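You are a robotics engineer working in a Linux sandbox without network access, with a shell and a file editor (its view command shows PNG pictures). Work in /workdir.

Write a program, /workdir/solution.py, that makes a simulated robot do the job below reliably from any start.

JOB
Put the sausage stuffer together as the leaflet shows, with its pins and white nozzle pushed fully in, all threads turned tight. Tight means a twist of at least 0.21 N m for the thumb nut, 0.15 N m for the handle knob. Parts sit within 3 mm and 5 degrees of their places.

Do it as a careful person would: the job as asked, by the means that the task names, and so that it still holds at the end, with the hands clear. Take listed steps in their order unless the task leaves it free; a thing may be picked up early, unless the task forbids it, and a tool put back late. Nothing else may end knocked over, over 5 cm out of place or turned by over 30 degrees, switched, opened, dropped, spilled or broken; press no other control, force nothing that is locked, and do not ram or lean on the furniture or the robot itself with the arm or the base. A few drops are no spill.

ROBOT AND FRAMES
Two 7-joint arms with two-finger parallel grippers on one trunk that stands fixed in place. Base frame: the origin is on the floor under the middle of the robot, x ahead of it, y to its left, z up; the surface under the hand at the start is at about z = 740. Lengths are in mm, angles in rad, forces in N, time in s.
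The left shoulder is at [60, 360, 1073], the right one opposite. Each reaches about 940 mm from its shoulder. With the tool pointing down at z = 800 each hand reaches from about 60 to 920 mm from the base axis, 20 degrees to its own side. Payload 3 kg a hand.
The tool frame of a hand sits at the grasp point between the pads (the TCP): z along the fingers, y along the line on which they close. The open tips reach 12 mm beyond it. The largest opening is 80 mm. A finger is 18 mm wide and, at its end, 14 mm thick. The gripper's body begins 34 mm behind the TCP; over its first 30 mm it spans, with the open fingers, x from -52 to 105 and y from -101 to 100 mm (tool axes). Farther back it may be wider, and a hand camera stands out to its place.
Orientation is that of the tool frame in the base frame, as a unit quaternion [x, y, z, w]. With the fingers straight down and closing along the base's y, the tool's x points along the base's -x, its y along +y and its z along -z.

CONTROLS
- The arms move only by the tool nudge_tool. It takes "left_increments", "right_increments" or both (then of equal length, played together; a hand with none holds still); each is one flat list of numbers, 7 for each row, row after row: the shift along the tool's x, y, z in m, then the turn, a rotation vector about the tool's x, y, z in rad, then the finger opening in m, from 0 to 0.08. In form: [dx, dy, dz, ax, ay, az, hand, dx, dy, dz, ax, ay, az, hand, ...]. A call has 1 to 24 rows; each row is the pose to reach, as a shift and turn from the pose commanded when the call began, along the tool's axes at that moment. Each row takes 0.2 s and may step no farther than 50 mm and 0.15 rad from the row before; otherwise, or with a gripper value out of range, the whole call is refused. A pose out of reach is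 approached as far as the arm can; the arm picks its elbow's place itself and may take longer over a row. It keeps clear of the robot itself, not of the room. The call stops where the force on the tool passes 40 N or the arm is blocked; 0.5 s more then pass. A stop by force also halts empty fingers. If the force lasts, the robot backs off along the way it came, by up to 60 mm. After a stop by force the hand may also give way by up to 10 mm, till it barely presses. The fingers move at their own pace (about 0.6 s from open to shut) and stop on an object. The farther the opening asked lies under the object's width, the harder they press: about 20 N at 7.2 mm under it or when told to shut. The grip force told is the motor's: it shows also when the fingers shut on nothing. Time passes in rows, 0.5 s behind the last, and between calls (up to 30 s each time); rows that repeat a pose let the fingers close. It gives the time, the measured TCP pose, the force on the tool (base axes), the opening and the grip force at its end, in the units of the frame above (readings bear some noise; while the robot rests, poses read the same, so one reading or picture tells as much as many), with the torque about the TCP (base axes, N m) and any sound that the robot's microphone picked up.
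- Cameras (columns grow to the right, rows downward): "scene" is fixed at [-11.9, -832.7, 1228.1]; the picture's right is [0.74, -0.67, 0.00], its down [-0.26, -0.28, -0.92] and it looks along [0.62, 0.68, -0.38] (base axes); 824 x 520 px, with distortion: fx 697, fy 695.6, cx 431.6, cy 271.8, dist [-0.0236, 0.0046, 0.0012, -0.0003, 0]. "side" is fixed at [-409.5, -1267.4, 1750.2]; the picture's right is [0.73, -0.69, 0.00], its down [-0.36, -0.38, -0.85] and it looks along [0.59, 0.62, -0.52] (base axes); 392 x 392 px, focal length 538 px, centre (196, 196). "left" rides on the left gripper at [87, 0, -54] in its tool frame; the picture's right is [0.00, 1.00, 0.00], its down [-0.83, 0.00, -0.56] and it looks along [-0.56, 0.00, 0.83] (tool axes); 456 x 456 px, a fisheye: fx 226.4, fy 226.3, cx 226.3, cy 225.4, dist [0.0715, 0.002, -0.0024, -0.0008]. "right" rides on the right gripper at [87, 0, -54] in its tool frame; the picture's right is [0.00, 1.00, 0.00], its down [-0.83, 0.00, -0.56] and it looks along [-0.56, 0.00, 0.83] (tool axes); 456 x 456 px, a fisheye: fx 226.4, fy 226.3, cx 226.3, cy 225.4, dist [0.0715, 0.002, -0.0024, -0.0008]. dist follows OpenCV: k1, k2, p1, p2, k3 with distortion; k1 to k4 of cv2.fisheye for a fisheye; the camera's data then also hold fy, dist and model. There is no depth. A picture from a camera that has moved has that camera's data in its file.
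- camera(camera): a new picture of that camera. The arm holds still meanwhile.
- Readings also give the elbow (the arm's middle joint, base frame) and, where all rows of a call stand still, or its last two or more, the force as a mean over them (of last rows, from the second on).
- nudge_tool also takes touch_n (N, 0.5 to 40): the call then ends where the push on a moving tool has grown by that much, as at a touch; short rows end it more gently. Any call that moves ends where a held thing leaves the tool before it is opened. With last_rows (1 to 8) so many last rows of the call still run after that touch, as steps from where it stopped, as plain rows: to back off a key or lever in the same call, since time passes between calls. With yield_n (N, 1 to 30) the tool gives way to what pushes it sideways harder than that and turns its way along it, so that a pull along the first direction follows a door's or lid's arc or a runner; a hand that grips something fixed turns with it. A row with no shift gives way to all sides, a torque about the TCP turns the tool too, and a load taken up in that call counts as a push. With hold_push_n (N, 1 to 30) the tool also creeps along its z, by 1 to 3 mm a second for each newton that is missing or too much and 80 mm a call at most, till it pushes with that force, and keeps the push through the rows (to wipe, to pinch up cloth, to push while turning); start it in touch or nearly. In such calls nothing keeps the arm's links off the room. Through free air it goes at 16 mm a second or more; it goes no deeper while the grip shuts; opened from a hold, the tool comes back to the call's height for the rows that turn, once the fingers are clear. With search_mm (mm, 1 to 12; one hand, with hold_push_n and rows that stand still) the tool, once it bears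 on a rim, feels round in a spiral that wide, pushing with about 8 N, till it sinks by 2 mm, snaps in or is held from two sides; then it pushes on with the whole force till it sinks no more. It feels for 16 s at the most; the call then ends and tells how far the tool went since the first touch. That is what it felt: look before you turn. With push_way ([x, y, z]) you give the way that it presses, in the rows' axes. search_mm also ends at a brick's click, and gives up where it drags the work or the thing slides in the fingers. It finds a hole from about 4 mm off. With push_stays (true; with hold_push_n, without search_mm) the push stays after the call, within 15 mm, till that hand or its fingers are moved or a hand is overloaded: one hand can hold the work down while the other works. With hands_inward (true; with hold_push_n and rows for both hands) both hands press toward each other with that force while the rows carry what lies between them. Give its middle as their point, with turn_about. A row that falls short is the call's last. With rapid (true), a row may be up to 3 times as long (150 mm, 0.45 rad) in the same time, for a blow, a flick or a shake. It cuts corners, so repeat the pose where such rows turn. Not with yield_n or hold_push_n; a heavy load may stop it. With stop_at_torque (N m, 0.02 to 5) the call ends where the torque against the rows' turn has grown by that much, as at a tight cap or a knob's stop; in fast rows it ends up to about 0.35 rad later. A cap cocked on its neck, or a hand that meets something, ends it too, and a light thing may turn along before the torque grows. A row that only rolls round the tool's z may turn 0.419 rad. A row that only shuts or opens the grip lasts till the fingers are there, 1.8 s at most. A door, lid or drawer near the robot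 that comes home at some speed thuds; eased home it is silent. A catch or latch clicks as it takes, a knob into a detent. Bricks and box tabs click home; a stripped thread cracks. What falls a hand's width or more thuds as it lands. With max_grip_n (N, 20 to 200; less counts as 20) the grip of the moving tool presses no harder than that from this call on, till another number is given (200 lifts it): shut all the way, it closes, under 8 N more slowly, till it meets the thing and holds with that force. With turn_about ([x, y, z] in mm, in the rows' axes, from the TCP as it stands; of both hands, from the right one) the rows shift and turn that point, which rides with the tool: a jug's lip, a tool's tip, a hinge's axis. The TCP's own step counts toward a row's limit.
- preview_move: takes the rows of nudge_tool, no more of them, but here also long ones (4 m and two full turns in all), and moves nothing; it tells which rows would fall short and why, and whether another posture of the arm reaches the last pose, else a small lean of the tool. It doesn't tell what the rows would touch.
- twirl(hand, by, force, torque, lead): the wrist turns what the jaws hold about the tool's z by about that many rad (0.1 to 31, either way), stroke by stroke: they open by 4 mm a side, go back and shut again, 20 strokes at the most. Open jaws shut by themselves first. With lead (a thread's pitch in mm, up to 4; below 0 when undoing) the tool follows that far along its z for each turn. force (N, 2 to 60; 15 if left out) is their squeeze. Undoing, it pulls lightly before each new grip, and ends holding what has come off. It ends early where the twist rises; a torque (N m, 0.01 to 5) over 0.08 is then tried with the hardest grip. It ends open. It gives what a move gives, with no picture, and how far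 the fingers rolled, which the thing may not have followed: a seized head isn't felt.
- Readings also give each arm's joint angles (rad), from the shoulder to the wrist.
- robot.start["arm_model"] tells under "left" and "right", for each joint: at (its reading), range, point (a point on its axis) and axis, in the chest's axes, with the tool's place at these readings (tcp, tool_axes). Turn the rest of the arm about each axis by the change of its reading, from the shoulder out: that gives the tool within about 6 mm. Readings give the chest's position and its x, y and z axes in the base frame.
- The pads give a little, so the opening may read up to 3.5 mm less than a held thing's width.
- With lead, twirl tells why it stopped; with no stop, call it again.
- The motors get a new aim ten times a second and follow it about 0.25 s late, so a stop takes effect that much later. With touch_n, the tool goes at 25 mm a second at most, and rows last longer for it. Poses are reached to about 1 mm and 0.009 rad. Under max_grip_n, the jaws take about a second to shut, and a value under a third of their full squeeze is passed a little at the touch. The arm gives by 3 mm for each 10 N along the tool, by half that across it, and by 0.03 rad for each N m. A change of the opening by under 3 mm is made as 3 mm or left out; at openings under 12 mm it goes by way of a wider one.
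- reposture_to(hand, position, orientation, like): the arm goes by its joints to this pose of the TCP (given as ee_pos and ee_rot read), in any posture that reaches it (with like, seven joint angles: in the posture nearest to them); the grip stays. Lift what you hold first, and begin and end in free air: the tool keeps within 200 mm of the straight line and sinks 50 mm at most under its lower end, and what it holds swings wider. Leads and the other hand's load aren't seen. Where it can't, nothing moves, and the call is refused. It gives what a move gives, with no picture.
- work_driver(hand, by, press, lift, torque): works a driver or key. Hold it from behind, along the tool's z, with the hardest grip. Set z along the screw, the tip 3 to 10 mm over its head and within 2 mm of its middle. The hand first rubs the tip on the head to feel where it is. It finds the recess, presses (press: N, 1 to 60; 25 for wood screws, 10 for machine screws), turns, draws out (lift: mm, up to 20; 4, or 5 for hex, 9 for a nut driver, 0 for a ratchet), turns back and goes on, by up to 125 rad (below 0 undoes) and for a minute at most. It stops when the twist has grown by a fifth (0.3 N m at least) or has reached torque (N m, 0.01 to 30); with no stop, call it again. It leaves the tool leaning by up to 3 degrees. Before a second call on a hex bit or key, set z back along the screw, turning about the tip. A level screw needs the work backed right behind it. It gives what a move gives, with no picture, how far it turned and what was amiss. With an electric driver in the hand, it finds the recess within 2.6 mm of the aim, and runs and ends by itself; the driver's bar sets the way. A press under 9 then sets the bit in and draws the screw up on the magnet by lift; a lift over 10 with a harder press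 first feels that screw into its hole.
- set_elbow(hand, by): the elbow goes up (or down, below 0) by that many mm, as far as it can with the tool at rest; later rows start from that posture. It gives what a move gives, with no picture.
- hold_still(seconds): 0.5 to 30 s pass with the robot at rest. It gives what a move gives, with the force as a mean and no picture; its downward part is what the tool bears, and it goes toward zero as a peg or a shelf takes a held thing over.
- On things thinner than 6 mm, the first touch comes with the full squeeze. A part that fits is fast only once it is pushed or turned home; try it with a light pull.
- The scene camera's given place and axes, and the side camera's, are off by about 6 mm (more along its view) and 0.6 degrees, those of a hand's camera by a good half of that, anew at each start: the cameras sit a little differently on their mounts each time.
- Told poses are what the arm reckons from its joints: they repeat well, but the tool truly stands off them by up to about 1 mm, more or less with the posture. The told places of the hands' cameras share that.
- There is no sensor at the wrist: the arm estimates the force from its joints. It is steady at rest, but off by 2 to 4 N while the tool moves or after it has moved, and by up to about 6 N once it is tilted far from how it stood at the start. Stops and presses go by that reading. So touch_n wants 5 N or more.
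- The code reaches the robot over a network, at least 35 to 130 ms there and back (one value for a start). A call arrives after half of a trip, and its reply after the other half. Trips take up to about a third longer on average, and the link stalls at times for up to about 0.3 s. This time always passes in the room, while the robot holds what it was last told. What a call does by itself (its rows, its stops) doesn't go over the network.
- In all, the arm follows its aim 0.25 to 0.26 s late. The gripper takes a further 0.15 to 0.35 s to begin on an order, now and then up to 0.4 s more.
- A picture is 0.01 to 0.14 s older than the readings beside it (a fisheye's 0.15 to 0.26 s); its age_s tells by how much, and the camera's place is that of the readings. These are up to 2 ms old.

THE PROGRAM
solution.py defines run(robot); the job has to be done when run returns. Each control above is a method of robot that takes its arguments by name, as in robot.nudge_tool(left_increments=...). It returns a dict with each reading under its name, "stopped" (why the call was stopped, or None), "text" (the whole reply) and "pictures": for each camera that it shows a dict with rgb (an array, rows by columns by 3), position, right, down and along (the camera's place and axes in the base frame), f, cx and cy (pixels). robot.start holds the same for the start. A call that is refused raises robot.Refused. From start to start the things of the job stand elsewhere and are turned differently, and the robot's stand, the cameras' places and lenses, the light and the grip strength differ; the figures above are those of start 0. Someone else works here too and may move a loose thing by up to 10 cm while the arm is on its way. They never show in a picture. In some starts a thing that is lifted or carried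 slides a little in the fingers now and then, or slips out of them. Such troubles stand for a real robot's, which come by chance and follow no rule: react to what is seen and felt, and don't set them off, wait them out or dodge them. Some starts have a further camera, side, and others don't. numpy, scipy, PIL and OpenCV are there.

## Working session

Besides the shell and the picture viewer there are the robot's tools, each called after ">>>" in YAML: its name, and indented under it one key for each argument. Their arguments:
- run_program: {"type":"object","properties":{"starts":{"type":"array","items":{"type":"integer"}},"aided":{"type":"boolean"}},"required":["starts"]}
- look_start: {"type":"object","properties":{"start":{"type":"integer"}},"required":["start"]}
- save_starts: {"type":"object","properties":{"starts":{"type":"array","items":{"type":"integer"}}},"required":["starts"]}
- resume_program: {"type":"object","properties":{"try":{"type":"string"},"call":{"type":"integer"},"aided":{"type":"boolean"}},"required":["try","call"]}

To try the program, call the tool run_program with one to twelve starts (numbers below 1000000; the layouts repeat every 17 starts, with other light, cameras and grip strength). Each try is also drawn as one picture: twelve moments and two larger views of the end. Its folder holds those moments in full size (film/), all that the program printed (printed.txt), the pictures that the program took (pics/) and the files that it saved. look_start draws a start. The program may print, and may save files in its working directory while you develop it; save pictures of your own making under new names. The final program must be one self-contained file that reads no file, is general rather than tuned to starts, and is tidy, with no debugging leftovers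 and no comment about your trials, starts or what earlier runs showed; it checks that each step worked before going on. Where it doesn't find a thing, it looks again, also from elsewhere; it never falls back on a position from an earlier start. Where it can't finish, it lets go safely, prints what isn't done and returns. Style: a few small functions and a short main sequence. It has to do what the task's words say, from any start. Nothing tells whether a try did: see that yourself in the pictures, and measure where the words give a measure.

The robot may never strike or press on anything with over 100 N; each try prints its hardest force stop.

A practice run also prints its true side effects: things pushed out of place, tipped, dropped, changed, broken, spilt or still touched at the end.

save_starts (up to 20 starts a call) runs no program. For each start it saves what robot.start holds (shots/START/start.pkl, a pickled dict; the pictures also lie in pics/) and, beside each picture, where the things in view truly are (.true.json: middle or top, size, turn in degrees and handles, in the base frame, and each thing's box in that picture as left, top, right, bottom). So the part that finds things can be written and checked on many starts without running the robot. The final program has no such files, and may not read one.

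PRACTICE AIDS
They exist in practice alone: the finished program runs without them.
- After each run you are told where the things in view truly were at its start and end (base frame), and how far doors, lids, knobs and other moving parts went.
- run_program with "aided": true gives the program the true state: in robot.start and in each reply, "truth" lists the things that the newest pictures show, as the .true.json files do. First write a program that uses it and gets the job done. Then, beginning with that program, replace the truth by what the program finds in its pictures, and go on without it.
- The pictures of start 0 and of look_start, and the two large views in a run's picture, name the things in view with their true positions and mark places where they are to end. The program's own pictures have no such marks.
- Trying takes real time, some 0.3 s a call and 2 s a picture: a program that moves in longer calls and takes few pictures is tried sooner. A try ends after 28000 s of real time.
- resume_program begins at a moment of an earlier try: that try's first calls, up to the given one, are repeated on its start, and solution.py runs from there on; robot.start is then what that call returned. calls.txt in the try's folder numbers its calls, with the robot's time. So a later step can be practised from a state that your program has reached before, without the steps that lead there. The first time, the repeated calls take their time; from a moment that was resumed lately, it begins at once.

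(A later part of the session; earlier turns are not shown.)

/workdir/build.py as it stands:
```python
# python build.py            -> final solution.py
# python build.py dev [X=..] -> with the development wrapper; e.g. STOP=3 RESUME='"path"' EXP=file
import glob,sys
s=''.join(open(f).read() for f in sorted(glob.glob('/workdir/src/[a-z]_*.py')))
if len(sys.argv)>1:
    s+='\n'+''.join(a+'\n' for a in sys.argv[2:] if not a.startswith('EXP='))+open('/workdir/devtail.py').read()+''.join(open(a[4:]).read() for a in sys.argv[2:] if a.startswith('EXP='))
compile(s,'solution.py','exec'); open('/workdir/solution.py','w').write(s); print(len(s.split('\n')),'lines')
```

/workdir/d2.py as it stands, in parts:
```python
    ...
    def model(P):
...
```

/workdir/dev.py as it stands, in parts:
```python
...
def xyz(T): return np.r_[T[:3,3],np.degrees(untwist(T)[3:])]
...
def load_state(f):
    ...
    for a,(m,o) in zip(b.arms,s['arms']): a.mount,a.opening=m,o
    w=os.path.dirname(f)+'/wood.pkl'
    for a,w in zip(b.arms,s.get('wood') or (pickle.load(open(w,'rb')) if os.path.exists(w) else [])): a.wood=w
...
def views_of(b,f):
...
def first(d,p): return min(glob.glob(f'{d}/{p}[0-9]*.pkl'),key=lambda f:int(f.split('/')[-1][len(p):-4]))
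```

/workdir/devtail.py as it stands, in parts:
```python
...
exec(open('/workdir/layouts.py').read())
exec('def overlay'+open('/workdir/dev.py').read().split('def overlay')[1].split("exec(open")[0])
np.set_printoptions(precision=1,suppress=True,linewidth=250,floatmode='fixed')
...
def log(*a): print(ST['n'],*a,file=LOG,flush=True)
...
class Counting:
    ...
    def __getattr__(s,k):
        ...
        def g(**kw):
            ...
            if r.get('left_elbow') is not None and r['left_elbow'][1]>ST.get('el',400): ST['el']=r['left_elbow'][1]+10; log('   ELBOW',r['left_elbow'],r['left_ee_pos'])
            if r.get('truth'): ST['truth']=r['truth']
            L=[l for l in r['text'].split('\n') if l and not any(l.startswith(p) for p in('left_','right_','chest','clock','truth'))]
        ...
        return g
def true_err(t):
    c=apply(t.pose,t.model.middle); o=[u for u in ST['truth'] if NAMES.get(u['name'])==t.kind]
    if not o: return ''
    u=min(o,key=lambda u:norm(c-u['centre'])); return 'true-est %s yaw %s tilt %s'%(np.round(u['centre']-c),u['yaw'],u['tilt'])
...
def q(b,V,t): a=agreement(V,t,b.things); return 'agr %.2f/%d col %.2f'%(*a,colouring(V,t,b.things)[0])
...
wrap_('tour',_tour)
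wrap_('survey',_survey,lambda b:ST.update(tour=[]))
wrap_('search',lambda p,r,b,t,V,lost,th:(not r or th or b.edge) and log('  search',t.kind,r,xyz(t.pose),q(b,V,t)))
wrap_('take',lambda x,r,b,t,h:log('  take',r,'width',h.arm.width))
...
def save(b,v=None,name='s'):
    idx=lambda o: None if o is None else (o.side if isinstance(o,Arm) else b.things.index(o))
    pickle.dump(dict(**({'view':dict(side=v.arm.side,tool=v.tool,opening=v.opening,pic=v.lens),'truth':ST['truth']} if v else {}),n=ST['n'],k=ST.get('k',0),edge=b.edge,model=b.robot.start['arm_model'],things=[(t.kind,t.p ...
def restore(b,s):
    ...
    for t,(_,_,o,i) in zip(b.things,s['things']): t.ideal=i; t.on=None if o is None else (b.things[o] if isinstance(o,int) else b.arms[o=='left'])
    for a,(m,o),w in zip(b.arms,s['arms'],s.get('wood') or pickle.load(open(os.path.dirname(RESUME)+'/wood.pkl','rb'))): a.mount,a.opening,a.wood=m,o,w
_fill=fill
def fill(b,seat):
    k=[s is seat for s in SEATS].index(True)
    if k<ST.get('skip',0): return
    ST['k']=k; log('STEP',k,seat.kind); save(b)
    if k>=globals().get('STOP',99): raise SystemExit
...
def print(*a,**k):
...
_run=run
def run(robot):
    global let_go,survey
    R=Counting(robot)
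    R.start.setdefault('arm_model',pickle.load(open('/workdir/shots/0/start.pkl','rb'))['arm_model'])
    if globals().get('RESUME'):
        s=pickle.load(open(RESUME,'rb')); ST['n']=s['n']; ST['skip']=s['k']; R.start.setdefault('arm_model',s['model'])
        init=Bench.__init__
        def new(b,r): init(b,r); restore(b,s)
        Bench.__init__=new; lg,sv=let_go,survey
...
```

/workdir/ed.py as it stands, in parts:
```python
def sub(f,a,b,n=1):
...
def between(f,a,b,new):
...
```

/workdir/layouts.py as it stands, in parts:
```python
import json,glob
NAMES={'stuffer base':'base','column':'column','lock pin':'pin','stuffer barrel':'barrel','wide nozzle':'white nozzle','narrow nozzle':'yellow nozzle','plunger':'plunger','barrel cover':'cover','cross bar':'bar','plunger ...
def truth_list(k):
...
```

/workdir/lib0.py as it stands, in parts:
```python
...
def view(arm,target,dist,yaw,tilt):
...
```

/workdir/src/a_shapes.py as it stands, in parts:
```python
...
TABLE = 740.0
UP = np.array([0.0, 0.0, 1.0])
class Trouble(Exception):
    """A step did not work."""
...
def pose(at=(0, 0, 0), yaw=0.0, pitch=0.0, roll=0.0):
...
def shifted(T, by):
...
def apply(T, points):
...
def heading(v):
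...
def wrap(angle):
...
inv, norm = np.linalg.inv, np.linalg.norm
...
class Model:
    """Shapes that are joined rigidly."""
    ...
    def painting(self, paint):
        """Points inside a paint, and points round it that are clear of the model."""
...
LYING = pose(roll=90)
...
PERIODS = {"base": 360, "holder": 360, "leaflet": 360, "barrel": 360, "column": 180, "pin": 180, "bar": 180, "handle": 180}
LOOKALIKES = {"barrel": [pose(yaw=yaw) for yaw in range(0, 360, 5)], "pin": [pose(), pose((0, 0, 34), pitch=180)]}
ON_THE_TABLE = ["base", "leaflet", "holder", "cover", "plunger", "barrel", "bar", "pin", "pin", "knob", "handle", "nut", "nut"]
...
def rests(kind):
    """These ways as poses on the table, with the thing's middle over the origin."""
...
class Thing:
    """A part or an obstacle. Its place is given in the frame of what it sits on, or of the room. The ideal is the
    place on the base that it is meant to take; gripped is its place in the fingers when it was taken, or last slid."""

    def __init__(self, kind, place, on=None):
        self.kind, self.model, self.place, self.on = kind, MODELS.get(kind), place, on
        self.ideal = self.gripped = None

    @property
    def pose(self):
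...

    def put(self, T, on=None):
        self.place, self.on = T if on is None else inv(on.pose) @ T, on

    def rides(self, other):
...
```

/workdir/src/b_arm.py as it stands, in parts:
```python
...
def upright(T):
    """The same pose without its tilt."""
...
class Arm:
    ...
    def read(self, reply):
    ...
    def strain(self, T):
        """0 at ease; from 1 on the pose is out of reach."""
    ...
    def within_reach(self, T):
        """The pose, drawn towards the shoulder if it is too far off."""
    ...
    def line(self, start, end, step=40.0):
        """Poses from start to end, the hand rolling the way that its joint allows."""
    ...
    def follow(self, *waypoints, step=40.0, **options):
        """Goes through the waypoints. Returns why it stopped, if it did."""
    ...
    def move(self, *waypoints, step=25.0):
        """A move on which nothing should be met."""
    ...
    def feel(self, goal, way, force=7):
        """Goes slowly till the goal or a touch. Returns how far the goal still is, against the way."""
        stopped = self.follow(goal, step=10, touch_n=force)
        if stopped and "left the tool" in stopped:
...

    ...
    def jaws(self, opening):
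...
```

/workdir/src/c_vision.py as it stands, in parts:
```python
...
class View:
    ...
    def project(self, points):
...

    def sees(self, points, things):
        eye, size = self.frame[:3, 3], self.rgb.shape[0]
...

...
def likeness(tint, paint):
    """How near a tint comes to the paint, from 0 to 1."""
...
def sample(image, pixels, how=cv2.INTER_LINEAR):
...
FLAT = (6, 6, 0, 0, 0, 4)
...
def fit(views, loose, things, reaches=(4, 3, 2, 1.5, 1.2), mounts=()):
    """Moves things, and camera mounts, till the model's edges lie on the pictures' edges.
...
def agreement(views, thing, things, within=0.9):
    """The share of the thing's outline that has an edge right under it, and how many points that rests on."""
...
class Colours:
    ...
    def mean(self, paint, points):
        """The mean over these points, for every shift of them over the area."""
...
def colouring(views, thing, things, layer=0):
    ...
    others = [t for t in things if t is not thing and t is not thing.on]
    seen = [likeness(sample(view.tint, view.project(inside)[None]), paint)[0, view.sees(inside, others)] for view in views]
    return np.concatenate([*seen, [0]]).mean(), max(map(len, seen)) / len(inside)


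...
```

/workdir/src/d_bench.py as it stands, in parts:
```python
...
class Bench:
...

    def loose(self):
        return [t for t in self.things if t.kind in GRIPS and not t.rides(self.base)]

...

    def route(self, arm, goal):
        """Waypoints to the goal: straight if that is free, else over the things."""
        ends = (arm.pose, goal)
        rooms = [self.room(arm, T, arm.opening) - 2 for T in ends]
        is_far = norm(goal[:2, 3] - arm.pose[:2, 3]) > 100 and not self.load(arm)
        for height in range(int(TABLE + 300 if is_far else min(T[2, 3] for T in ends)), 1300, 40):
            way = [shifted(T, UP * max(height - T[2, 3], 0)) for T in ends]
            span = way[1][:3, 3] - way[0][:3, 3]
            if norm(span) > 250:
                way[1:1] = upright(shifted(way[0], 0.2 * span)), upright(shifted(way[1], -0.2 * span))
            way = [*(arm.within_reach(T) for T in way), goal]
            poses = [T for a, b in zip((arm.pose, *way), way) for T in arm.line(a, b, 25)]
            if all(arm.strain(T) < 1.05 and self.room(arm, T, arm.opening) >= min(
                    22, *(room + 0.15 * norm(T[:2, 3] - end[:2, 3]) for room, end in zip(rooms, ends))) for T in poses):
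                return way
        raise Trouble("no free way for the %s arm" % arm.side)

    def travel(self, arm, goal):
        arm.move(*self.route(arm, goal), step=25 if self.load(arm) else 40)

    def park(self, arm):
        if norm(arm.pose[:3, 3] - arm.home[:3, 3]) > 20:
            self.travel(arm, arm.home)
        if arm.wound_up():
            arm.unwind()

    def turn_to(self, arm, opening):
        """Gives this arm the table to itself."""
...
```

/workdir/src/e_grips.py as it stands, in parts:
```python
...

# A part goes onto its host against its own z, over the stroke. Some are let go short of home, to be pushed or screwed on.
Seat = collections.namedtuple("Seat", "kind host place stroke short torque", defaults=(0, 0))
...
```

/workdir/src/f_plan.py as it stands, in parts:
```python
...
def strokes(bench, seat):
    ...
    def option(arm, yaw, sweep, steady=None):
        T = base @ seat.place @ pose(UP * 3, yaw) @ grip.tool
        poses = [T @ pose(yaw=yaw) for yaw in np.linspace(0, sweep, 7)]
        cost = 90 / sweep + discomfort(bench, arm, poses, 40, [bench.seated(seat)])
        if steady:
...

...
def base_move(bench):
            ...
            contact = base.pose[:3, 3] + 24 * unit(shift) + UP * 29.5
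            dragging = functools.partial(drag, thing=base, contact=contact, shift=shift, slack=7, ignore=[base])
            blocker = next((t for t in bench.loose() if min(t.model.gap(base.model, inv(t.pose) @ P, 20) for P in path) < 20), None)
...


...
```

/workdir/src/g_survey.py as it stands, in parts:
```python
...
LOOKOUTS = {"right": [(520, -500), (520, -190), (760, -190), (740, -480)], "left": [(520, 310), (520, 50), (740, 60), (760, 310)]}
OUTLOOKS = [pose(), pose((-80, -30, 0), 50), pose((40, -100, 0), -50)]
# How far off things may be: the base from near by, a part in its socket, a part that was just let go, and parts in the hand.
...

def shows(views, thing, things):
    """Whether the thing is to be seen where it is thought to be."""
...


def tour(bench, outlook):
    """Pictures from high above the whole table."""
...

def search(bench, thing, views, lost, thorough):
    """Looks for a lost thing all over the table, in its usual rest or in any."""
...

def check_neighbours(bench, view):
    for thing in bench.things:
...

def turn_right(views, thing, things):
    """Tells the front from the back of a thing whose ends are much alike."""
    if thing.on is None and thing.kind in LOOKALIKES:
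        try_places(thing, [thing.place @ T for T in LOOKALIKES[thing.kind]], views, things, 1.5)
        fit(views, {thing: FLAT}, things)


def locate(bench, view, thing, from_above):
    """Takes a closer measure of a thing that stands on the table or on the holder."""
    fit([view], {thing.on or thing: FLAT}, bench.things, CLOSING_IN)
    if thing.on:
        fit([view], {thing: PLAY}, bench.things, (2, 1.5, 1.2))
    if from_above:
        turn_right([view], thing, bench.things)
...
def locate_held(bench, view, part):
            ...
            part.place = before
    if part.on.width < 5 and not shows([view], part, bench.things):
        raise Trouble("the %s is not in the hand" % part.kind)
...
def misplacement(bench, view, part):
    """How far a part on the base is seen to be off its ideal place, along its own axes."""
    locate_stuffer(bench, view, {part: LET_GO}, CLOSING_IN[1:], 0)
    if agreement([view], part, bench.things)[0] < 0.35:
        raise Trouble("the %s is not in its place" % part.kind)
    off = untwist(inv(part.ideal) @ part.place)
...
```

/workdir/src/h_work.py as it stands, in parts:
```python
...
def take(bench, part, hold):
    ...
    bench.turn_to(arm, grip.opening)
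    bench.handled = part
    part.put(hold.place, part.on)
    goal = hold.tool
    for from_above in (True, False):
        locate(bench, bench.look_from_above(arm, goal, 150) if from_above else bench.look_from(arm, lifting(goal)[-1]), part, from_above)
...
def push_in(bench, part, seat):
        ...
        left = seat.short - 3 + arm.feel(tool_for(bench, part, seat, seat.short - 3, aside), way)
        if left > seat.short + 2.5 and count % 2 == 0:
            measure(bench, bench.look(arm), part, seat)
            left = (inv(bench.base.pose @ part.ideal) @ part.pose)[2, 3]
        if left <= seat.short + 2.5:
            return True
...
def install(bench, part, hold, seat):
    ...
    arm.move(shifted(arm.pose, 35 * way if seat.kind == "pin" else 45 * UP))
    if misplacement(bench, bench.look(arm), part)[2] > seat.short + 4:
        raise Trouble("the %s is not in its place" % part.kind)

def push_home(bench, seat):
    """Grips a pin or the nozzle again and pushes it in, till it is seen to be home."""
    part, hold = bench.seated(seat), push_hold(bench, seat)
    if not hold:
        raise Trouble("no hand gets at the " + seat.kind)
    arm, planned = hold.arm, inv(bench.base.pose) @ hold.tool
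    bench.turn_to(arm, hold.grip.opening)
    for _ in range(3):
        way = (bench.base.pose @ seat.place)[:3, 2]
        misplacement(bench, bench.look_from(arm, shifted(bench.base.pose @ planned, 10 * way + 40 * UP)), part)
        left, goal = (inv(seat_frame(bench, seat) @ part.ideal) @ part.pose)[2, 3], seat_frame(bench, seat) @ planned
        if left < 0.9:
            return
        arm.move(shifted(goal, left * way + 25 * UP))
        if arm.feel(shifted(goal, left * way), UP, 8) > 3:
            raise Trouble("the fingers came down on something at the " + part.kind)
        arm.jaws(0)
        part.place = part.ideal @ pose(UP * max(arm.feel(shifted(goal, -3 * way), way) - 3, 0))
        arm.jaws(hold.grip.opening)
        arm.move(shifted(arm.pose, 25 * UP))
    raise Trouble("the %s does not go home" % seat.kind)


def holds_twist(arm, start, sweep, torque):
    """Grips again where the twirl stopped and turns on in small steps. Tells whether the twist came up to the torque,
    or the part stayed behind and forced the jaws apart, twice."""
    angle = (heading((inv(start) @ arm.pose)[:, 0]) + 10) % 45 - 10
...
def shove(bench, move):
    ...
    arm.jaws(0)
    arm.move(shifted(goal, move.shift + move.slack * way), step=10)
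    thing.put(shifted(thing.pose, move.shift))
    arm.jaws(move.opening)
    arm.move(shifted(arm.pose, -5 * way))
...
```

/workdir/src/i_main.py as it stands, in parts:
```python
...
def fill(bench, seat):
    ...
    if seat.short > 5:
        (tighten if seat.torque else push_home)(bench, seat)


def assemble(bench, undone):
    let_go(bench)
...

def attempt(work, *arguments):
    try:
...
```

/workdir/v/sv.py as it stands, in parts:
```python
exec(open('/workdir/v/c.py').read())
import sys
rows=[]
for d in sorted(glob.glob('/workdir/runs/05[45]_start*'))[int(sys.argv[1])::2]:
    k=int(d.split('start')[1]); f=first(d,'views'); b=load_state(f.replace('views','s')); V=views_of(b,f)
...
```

```bash
cd /workdir && cat ed.py && cat > v/edit1.py <<'E'
exec(open('/workdir/ed.py').read())
# things: done flag
sub('a','''place on the base that it is meant to take; gripped is its place in the fingers when it was taken, or last slid."""''',
 '''place on the base that it is meant to take; gripped is its place in the fingers when it was taken, or last slid.
    It is done once it is home, and tight."""''')
sub('a','''        self.ideal = self.gripped = None
''','''        self.ideal, self.gripped, self.done = None, None, False
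''')
sub('a','''        self.place, self.on = T if on is None else inv(on.pose) @ T, on
''','''        self.place, self.on, self.done = T if on is None else inv(on.pose) @ T, on, False
''')
sub('a','''[pose(yaw=yaw) for yaw in range(0, 360, 5)]''','''[pose(yaw=yaw) for yaw in range(0, 360, 4)]''')
sub('b','stopped = self.follow(goal, step=10, touch_n=force)','stopped = self.follow(goal, step=3.5, touch_n=force)')
sub('c','''    def sees(self, points, things):''','''    def likeness(self, points, paint):
        return likeness(sample(self.tint, self.project(points)[None]), paint)[0]

    def sees(self, points, things):''')
sub('c','''likeness(sample(view.tint, view.project(inside)[None]), paint)[0, view.sees(inside, others)]''','''view.likeness(inside, paint)[view.sees(inside, others)]''')
between('d','    def route(self','    def travel','''    def route(self, arm, goal):
        """Waypoints to the goal: straight if that is free, else over the things."""
        ends = (arm.pose, goal)
        rooms = [self.room(arm, T, arm.opening) - 2 for T in ends]
        is_far = norm(goal[:2, 3] - arm.pose[:2, 3]) > 100 and not self.load(arm)

        def shortfall(T):
            wanted = min(22, *(room + 0.15 * norm(T[:2, 3] - end[:2, 3]) for room, end in zip(rooms, ends)))
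            return max(wanted - self.room(arm, T, arm.opening), 50 * (arm.strain(T) - 1.05))

        tried = []
        for height in range(int(TABLE + 300 if is_far else min(T[2, 3] for T in ends)), 1300, 40):
            for corners in (ends, map(upright, ends)):
                way = [shifted(T, UP * max(height - T[2, 3], 0)) for T in corners]
                span = way[1][:3, 3] - way[0][:3, 3]
                if norm(span) > 250:
                    way[1:1] = upright(shifted(way[0], 0.2 * span)), upright(shifted(way[1], -0.2 * span))
                way = [*(arm.within_reach(T) for T in way), goal]
                tried.append((max(shortfall(T) for a, b in zip((arm.pose, *way), way) for T in arm.line(a, b, 25)), way))
                if tried[-1][0] <= 0:
                    return way
        worst, way = cheapest(tried) or (np.inf, None)
        if worst > 15:
            raise Trouble("no free way for the %s arm" % arm.side)
        return way

''')
sub('d','''    def loose(self):''','''    def undone(self):
        return [seat for seat in SEATS if not (self.seated(seat) and self.seated(seat).done)]

    def loose(self):''')
between('e','# A part goes onto its host','PITCH =','''# A part goes onto its host against its own z, over the stroke. Within the slack of home, it has passed all that can
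# stop it. Some are let go short of home, to be pushed or screwed on.
Seat = collections.namedtuple("Seat", "kind host place stroke slack short torque", defaults=(0, 0))
SEATS = [
    Seat("yellow nozzle", None, pose((67.4, 50, 16)), 29, 10),
    *(Seat("column", None, pose((x, 0, 16)), 40, 8) for x in (-88, 88)),
    *(Seat("pin", None, pose((x, -10.6, 40.5)) @ LYING, 32, 5, 7) for x in (-88, 88)),
    Seat("barrel", None, pose((0, -0.5, 16)), 20, 5),
    Seat("white nozzle", "barrel", pose((0, -47.5, 40.5)) @ LYING, 25, 5, 1.5),
    Seat("plunger", "barrel", pose((0, 0, 20)), 111, 6),
    Seat("cover", "plunger", pose((0, 0, 123)), 117, 5),
    Seat("bar", "plunger", pose((0, 0, 166)), 74, 5),
    *(Seat("nut", "column", pose((x, 0, 178)), 14, 3.5, 7, 0.21) for x in (-88, 88)),
    Seat("handle", "plunger", pose((0, 0, 210)), 30, 5),
    Seat("knob", "plunger", pose((0, 0, 226)), 14, 3.5, 7, 0.15),
]
''')
sub('f','''        poses = [T @ pose(yaw=yaw) for yaw in np.linspace(0, sweep, 7)]
''','''        poses = [shifted(T, 45 * UP)] + [T @ pose(yaw=yaw) for yaw in np.linspace(0, sweep, 7)]
''')
sub('f','shift=shift, slack=7, ignore','shift=shift, slack=12, ignore')
between('g','def shows','def tour','''def shows(views, thing, things, least=0.5):
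    """Whether the thing is to be seen where it is thought to be. A column that stands only mirrors its surroundings."""
    share, count = agreement(views, thing, things)
    colour = 0.4 if thing.kind == "column" and thing.on else colouring(views, thing, things)[0]
    return count > 15 and share + 0.3 * min(colour, 0.6) > least


''')
between('g','def search','def check_neighbours','''def search(bench, thing, views, lost, least):
    """Looks for a lost thing all over the table: in its usual rest, or in any if it may have fallen."""
    known, before = [t for t in bench.things if not any(t.rides(other) for other in lost if other is not thing)], (thing.place, thing.on)
    find(thing, views, known, rests(thing.kind)[:None if thing is bench.handled or len(views) > 8 else 1])
    turn_right(views, thing, known)
    if thing is bench.base:
        fit(views, {thing: FLAT}, known, (4, 2.5, 1.5, 1.2), bench.arms)
    if shows(views, thing, known, least):
        return True
    thing.place, thing.on = before
    return False


def survey(bench):
    """Finds out where everything is, and looks again from elsewhere while something is missing."""
    views, lost = [], [t for t in bench.things if t.on is None or t is bench.handled]
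    for outlook, least in OUTLOOKS:
        views += tour(bench, outlook)
        for thing in lost:
            fit(views, {thing: PLAY if thing.on else FLAT}, bench.things)
        lost = [t for t in lost if not shows(views, t, bench.things, least - (0.1 if t.on else 0))]
        for thing in list(lost):
            if search(bench, thing, views, lost, least):
                lost.remove(thing)
        if not lost:
            for thing in bench.things:
                turn_right(views, thing, bench.things)
            fit(views, {t: FLAT for t in bench.things if t.on is None and t.kind != "leaflet"}, bench.things, (2, 1.5, 1.2), bench.arms)
            bench.edge = bench.edge or min(apply(t.pose, t.model.cloud)[:, 0].min() for t in bench.things)
            return
    raise Trouble("cannot find the " + ", ".join(t.kind for t in lost))


''')
sub('g','OUTLOOKS = [pose(), pose((-80, -30, 0), 50), pose((40, -100, 0), -50)]','''# From where the table is looked at, round by round, and how clearly a thing then has to show.
OUTLOOKS = [(pose(), 0.66), (pose((-80, -30, 0), 50), 0.62), (pose((40, -100, 0), -50), 0.56)]''')
between('g','def turn_right','def locate(','''def turn_right(views, thing, things):
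    """Tells the front of a thing from its back, by where its steel end shows."""
    if thing.on is None and thing.kind in LOOKALIKES:
        body, turns = copy.copy(thing), LOOKALIKES[thing.kind]
        body.model = Model(*(shape for shape in thing.model.shapes if shape.paint != "steel"))
        cover = [body if t is thing else t for t in things]
        ends = [apply(thing.pose @ T, thing.model.painting("steel")[0]) for T in turns]
        ratings = [np.mean([(view.likeness(end, "steel") - 0.25) * view.sees(end, cover) for view in views]) for end in ends]
        thing.place = thing.place @ turns[np.argmax([ratings[0] + 0.02, *ratings[1:]])]
        fit(views, {thing: FLAT}, things, CLOSING_IN[1:])


''')
sub('g','''    locate_stuffer(bench, view, {part: LET_GO}, CLOSING_IN[1:], 0)
    if agreement([view], part, bench.things)[0] < 0.35:
''','''    bench.handled = part
    locate_stuffer(bench, view, {part: LET_GO}, CLOSING_IN[1:], 0)
    if not shows([view], part, bench.things, 0.45):
''')
sub('h','if left > seat.short + 2.5 and count % 2 == 0:','if left > seat.short + seat.slack and count % 2 == 0:')
sub('h','if left <= seat.short + 2.5:','if left <= seat.short + seat.slack:')
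sub('h','[2] > seat.short + 4:','[2] > seat.short + seat.slack + 1:')
between('h','def push_home','def holds_twist','''def push_home(bench, seat):
    """Grips a pin or the nozzle again and pushes it in, till it is seen to go no farther."""
    part, hold = bench.seated(seat), push_hold(bench, seat)
    if not hold:
        raise Trouble("no hand gets at the " + seat.kind)
    arm, planned, before = hold.arm, inv(bench.base.pose) @ hold.tool, np.inf
    bench.turn_to(arm, hold.grip.opening)
    for rise in (0, 0, 0, 1, -1, 2, 0):
        way = (bench.base.pose @ seat.place)[:3, 2]
        misplacement(bench, bench.look_from(arm, shifted(bench.base.pose @ planned, 10 * way + 40 * UP)), part)
        left = (inv(seat_frame(bench, seat) @ part.ideal) @ part.pose)[2, 3]
        if before - 1 < left < 4:
            return
        before, left = left, max(left, 0)
        goal = shifted(seat_frame(bench, seat) @ planned, left * way)
        arm.move(shifted(goal, 25 * UP))
        if arm.feel(goal, UP, 8) > 3:
            raise Trouble("the fingers came down on something at the " + part.kind)
        arm.jaws(0)
        part.place = part.ideal @ pose(UP * max(arm.feel(shifted(goal, rise * UP - (left + 5) * way), way, 10) - 6, 0))
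        arm.jaws(hold.grip.opening)
        arm.move(shifted(arm.pose, 25 * UP))
    raise Trouble("the %s does not go home" % seat.kind)


''')
sub('h','''    arm.move(shifted(goal, move.shift + move.slack * way), step=10)
    thing.put(shifted(thing.pose, move.shift))
''','''    arm.follow(*(shifted(goal, 3 * UP + reach * way) for reach in (20, norm(move.shift) + move.slack)), step=5)
    thing.put(shifted(thing.pose, max((arm.pose - goal)[:3, 3] @ way - move.slack, 0) * way))
''')
sub('i','''        (tighten if seat.torque else push_home)(bench, seat)
''','''        (tighten if seat.torque else push_home)(bench, seat)
    bench.seated(seat).done = True
''')
between('i','def assemble','def attempt','''def assemble(bench):
    let_go(bench)
    survey(bench)
    for seat in bench.undone():
        fill(bench, seat)
    push_home(bench, next(seat for seat in SEATS if seat.kind == "white nozzle"))
    let_go(bench)


''')
between('i','def run(robot)',None,'''def run(robot):
    bench = Bench(robot)
    if any(attempt(assemble, bench) for _ in range(16)):
        print("The stuffer is put together.")
    else:
        attempt(let_go, bench)
        print("Not done:", ", ".join(seat.kind for seat in bench.undone()) or "the last check of the white nozzle")
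''')
E
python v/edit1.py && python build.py
```

```text
def sub(f,a,b,n=1):
    f=f if '/' in f or '.' in f else __import__('glob').glob(f'/workdir/src/{f}_*.py')[0]
    s=open(f).read(); assert s.count(a)>=1,('NOT FOUND',f,a); assert n==0 or s.count(a)==1,('MANY',f,a); open(f,'w').write(s.replace(a,b))
def between(f,a,b,new):
    f=f if '/' in f or '.' in f else __import__('glob').glob(f'/workdir/src/{f}_*.py')[0]
    s=open(f).read(); i=s.index(a); j=s.index(b,i+1) if b else len(s); open(f,'w').write(s[:i]+new+s[j:])
1600 lines
```

```bash
cd /workdir && export OMP_NUM_THREADS=1 && python - <<'E'
exec(open('/workdir/ed.py').read())
D='/workdir/devtail.py'
sub(D,"(not r or th or b.edge) and log('  search',t.kind,r,xyz(t.pose),q(b,V,t)))","(not r or len(V)>8 or b.edge) and log('  search',t.kind,r,t.pose[:3,3],'up %.2f'%t.pose[2,2],q(b,V,t),true_err(t,ST['all'])))")
sub(D,"def true_err(t):","def true_err(t,TR=None):")
sub(D,"o=[u for u in ST['truth'] if NAMES.get(u['name'])==t.kind]\n","o=[u for u in TR or ST['truth'] if NAMES.get(u['name'])==t.kind]\n")
sub(D,"if r.get('truth'): ST['truth']=r['truth']","if r.get('truth'): ST['truth']=r['truth']; ST['all']=ST.get('all',[])+(r['truth'] if k=='camera' else [])")
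sub(D,"lambda b:ST.update(tour=[]))","lambda b:ST.update(tour=[],all=[]))")
sub(D,"'truth':ST['truth']} if v else {})","'truth':ST['truth']} if v else {'truth':ST.get('all',[])[-200:]}),handled=idx(b.handled),done=[t.done for t in b.things]")
sub(D,"a.mount,a.opening,a.wood=m,o,w\n","""a.mount,a.opening,a.wood=m,o,w
    for seat in SEATS[:s['k']]:
        if b.seated(seat): b.seated(seat).done=True
    b.handled=None if s.get('handled') is None else b.things[s['handled']]
""")
sub(D,"    if k<ST.get('skip',0): return\n","")
sub('/workdir/dev.py',"    w=os.path.dirname(f)","    b.truth=s.get('truth'); b.handled=None if s.get('handled') is None else b.things[s['handled']]\n    w=os.path.dirname(f)")
E
cat > v/mm.py <<'E'
exec(open('/workdir/v/c.py').read())
rows=[]
for b,t,u in cases('m',None):
    v=b.view; locate_stuffer(b,v,{t:LET_GO},CLOSING_IN[1:],0); a=agreement([v],t,b.things); c=.4 if t.kind=='column' else colouring([v],t,b.things)[0]
    rows.append((a[0]+.3*min(c,.6),t.kind,b.tag,a[0],a[1],c,norm(apply(t.pose,t.model.middle)-u['centre'])))
for r in sorted(rows)[:14]: print(r[1:3],np.array([r[0],*r[3:]]))
err=[]
for kind in('pin','barrel'):
  for b,t,u in cases('l',kind):
    fit([b.view],{t:FLAT},b.things,CLOSING_IN); turn_right([b.view],t,b.things)
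    if shows([b.view],t,b.things): err.append((round(norm((apply(t.pose,t.model.middle)-u['centre'])[:2]),1),kind,b.tag))
    else: print('not shown',kind,b.tag,u['tilt'])
print(sorted(err)[-6:]); err=[]
for d in sorted(glob.glob('/workdir/runs/05[45]_start*')):
    k=int(d.split('start')[1]); f=first(d,'views'); b=load_state(f.replace('views','s')); V=views_of(b,f); TL=truth_list(k)
    t=b.all('barrel')[0]; u=[u for u in TL if 'stuffer barrel'==u['name']][0]; t.place=t.place@pose(yaw=77); turn_right(V,t,b.things); err.append(round(wrap(heading(t.pose[:,0])-u['yaw']),1))
print(err)
E
python v/mm.py
```

```text
('pin', '7/276') [  0.35   0.33 104.     0.05  36.57]
('pin', '10/452') [  0.53   0.4  104.     0.43   3.28]
('white nozzle', '14/558') [  0.53   0.38 359.     0.5   18.28]
('nut', '14/693') [  0.58   0.4  176.     0.69   2.34]
('pin', '4/567') [  0.59   0.54 104.     0.19   1.56]
('nut', '12/594') [  0.59   0.41 118.     0.74   2.33]
('nut', '14/781') [  0.61   0.43 176.     0.77   2.84]
('plunger', '12/351') [  0.63   0.63 146.     0.     0.92]
('nut', '14/842') [  0.63   0.45 176.     0.82   1.17]
('yellow nozzle', '5/106') [  0.63   0.45 303.     0.8    6.  ]
('nut', '14/753') [  0.63   0.45 176.     0.6    0.71]
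('plunger', '14/587') [  0.63   0.63 146.     0.     1.19]
('nut', '6/481') [  0.64   0.46 118.     0.59   1.27]
('nut', '6/657') [  0.64   0.46 119.     0.68   2.14]
not shown pin 3/85 90
not shown pin 5/411 0
not shown pin 15/119 0
not shown barrel 10/360 0
not shown barrel 14/191 0
[(np.float64(3.6), 'pin', '5/463'), (np.float64(3.7), 'pin', '3/118'), (np.float64(3.7), 'pin', '3/158'), (np.float64(3.8), 'pin', '3/155'), (np.float64(4.0), 'pin', '5/446'), (np.float64(4.1), 'pin', '3/121')]
[np.float64(0.1), np.float64(0.4), np.float64(-0.6), np.float64(0.7), np.float64(0.2), np.float64(-0.4), np.float64(-0.1), np.float64(0.4), np.float64(-0.1), np.float64(0.3), np.float64(0.4), np.float64(-0.4), np.float64(0.2), np.float64(-0.5), np.float64(-0.6)]
```

```bash
cd /workdir && export OMP_NUM_THREADS=1 && python - <<'E'
exec(open('/workdir/ed.py').read())
sub('g','def shows(views, thing, things, least=0.5):','def shows(views, thing, things, least=0.45):')
sub('g','shows([view], part, bench.things, 0.45)','shows([view], part, bench.things)')
E
python build.py && (timeout 280 python sim.py 6 14 2 > v/s1.txt 2>&1 & timeout 280 python sim.py 4 9 12 > v/s2.txt 2>&1; wait); cut -c1-220 v/s1.txt v/s2.txt | tail -30
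```

```text
1600 lines
6 base [713. -76.] -86: DRAG base [-30   0] (o0 c0) >pin:r8 yell:l10 colu:l5 colu:l7 pin:r3 >pin:r6 pin:r3 barr:r1 whit:l8 plun:r1 cove:r2 bar:l12 nut:r2 (l135) nut:r4 (r135) hand:r3 >knob:r3 knob:r1 (l90)  25s
14 base [ 770. -204.] 4: >pin:r6 DRAG base [-30   0] (o0 c0) yell:l27 colu:l8 >colu:l7 colu:r3 >barr:r1 pin:r3 >pin:l12 pin:r8 barr:r0 >whit:l5 whit:r2 plun:r1 cove:r4 bar:r10 nut:r1 (r90) nut:r6 (r135) hand:r5 knob:r1 (
2 base [ 623. -171.] 125: DRAG base [-30  90] (o0 c0) yell:l2 colu:l3 colu:l0 >pin:l14 pin:r10 >pin:l19 pin:l3 barr:r2 whit:l3 plun:r0 >cove:r3 cove:l2 bar:l6 nut:r1 (r90) nut:l2 (l135) hand:r2 knob:r1 (l90)  26s
4 base [552. -18.] -171: yell:l2 colu:l0 colu:l0 pin:l7 >pin:r9 pin:l4 barr:r0 whit:l4 plun:r0 cove:r2 bar:l8 nut:l1 (r90) nut:r4 (r90) hand:r2 knob:r1 (r45)  23s
9 base [ 784. -136.] -78: yell:r8 colu:l9 DRAG handle [-58.  55.] (o42 c31) colu:r11 pin:r3 >pin:r6 pin:r3 barr:r8 whit:r8 plun:r3 cove:r3 bar:r8 nut:r5 (r135) nut:r3 (r135) >hand:l13 hand:r5 knob:r4 (r90)  35s
12 base [ 705. -157.] -90: DRAG base [  0 -30] (o0 c0) yell:r4 colu:l5 colu:r4 pin:r3 >pin:r7 pin:r3 barr:r0 whit:r3 plun:r0 cove:r2 bar:r6 nut:r1 (r135) >nut:l2 nut:r1 (r135) >hand:l5 hand:r2 >knob:r2 knob:r1 (r90)  20s
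```

```bash
cd /workdir && python build.py dev MAXSB=5 MAXT=5000
```

```text
1720 lines
```

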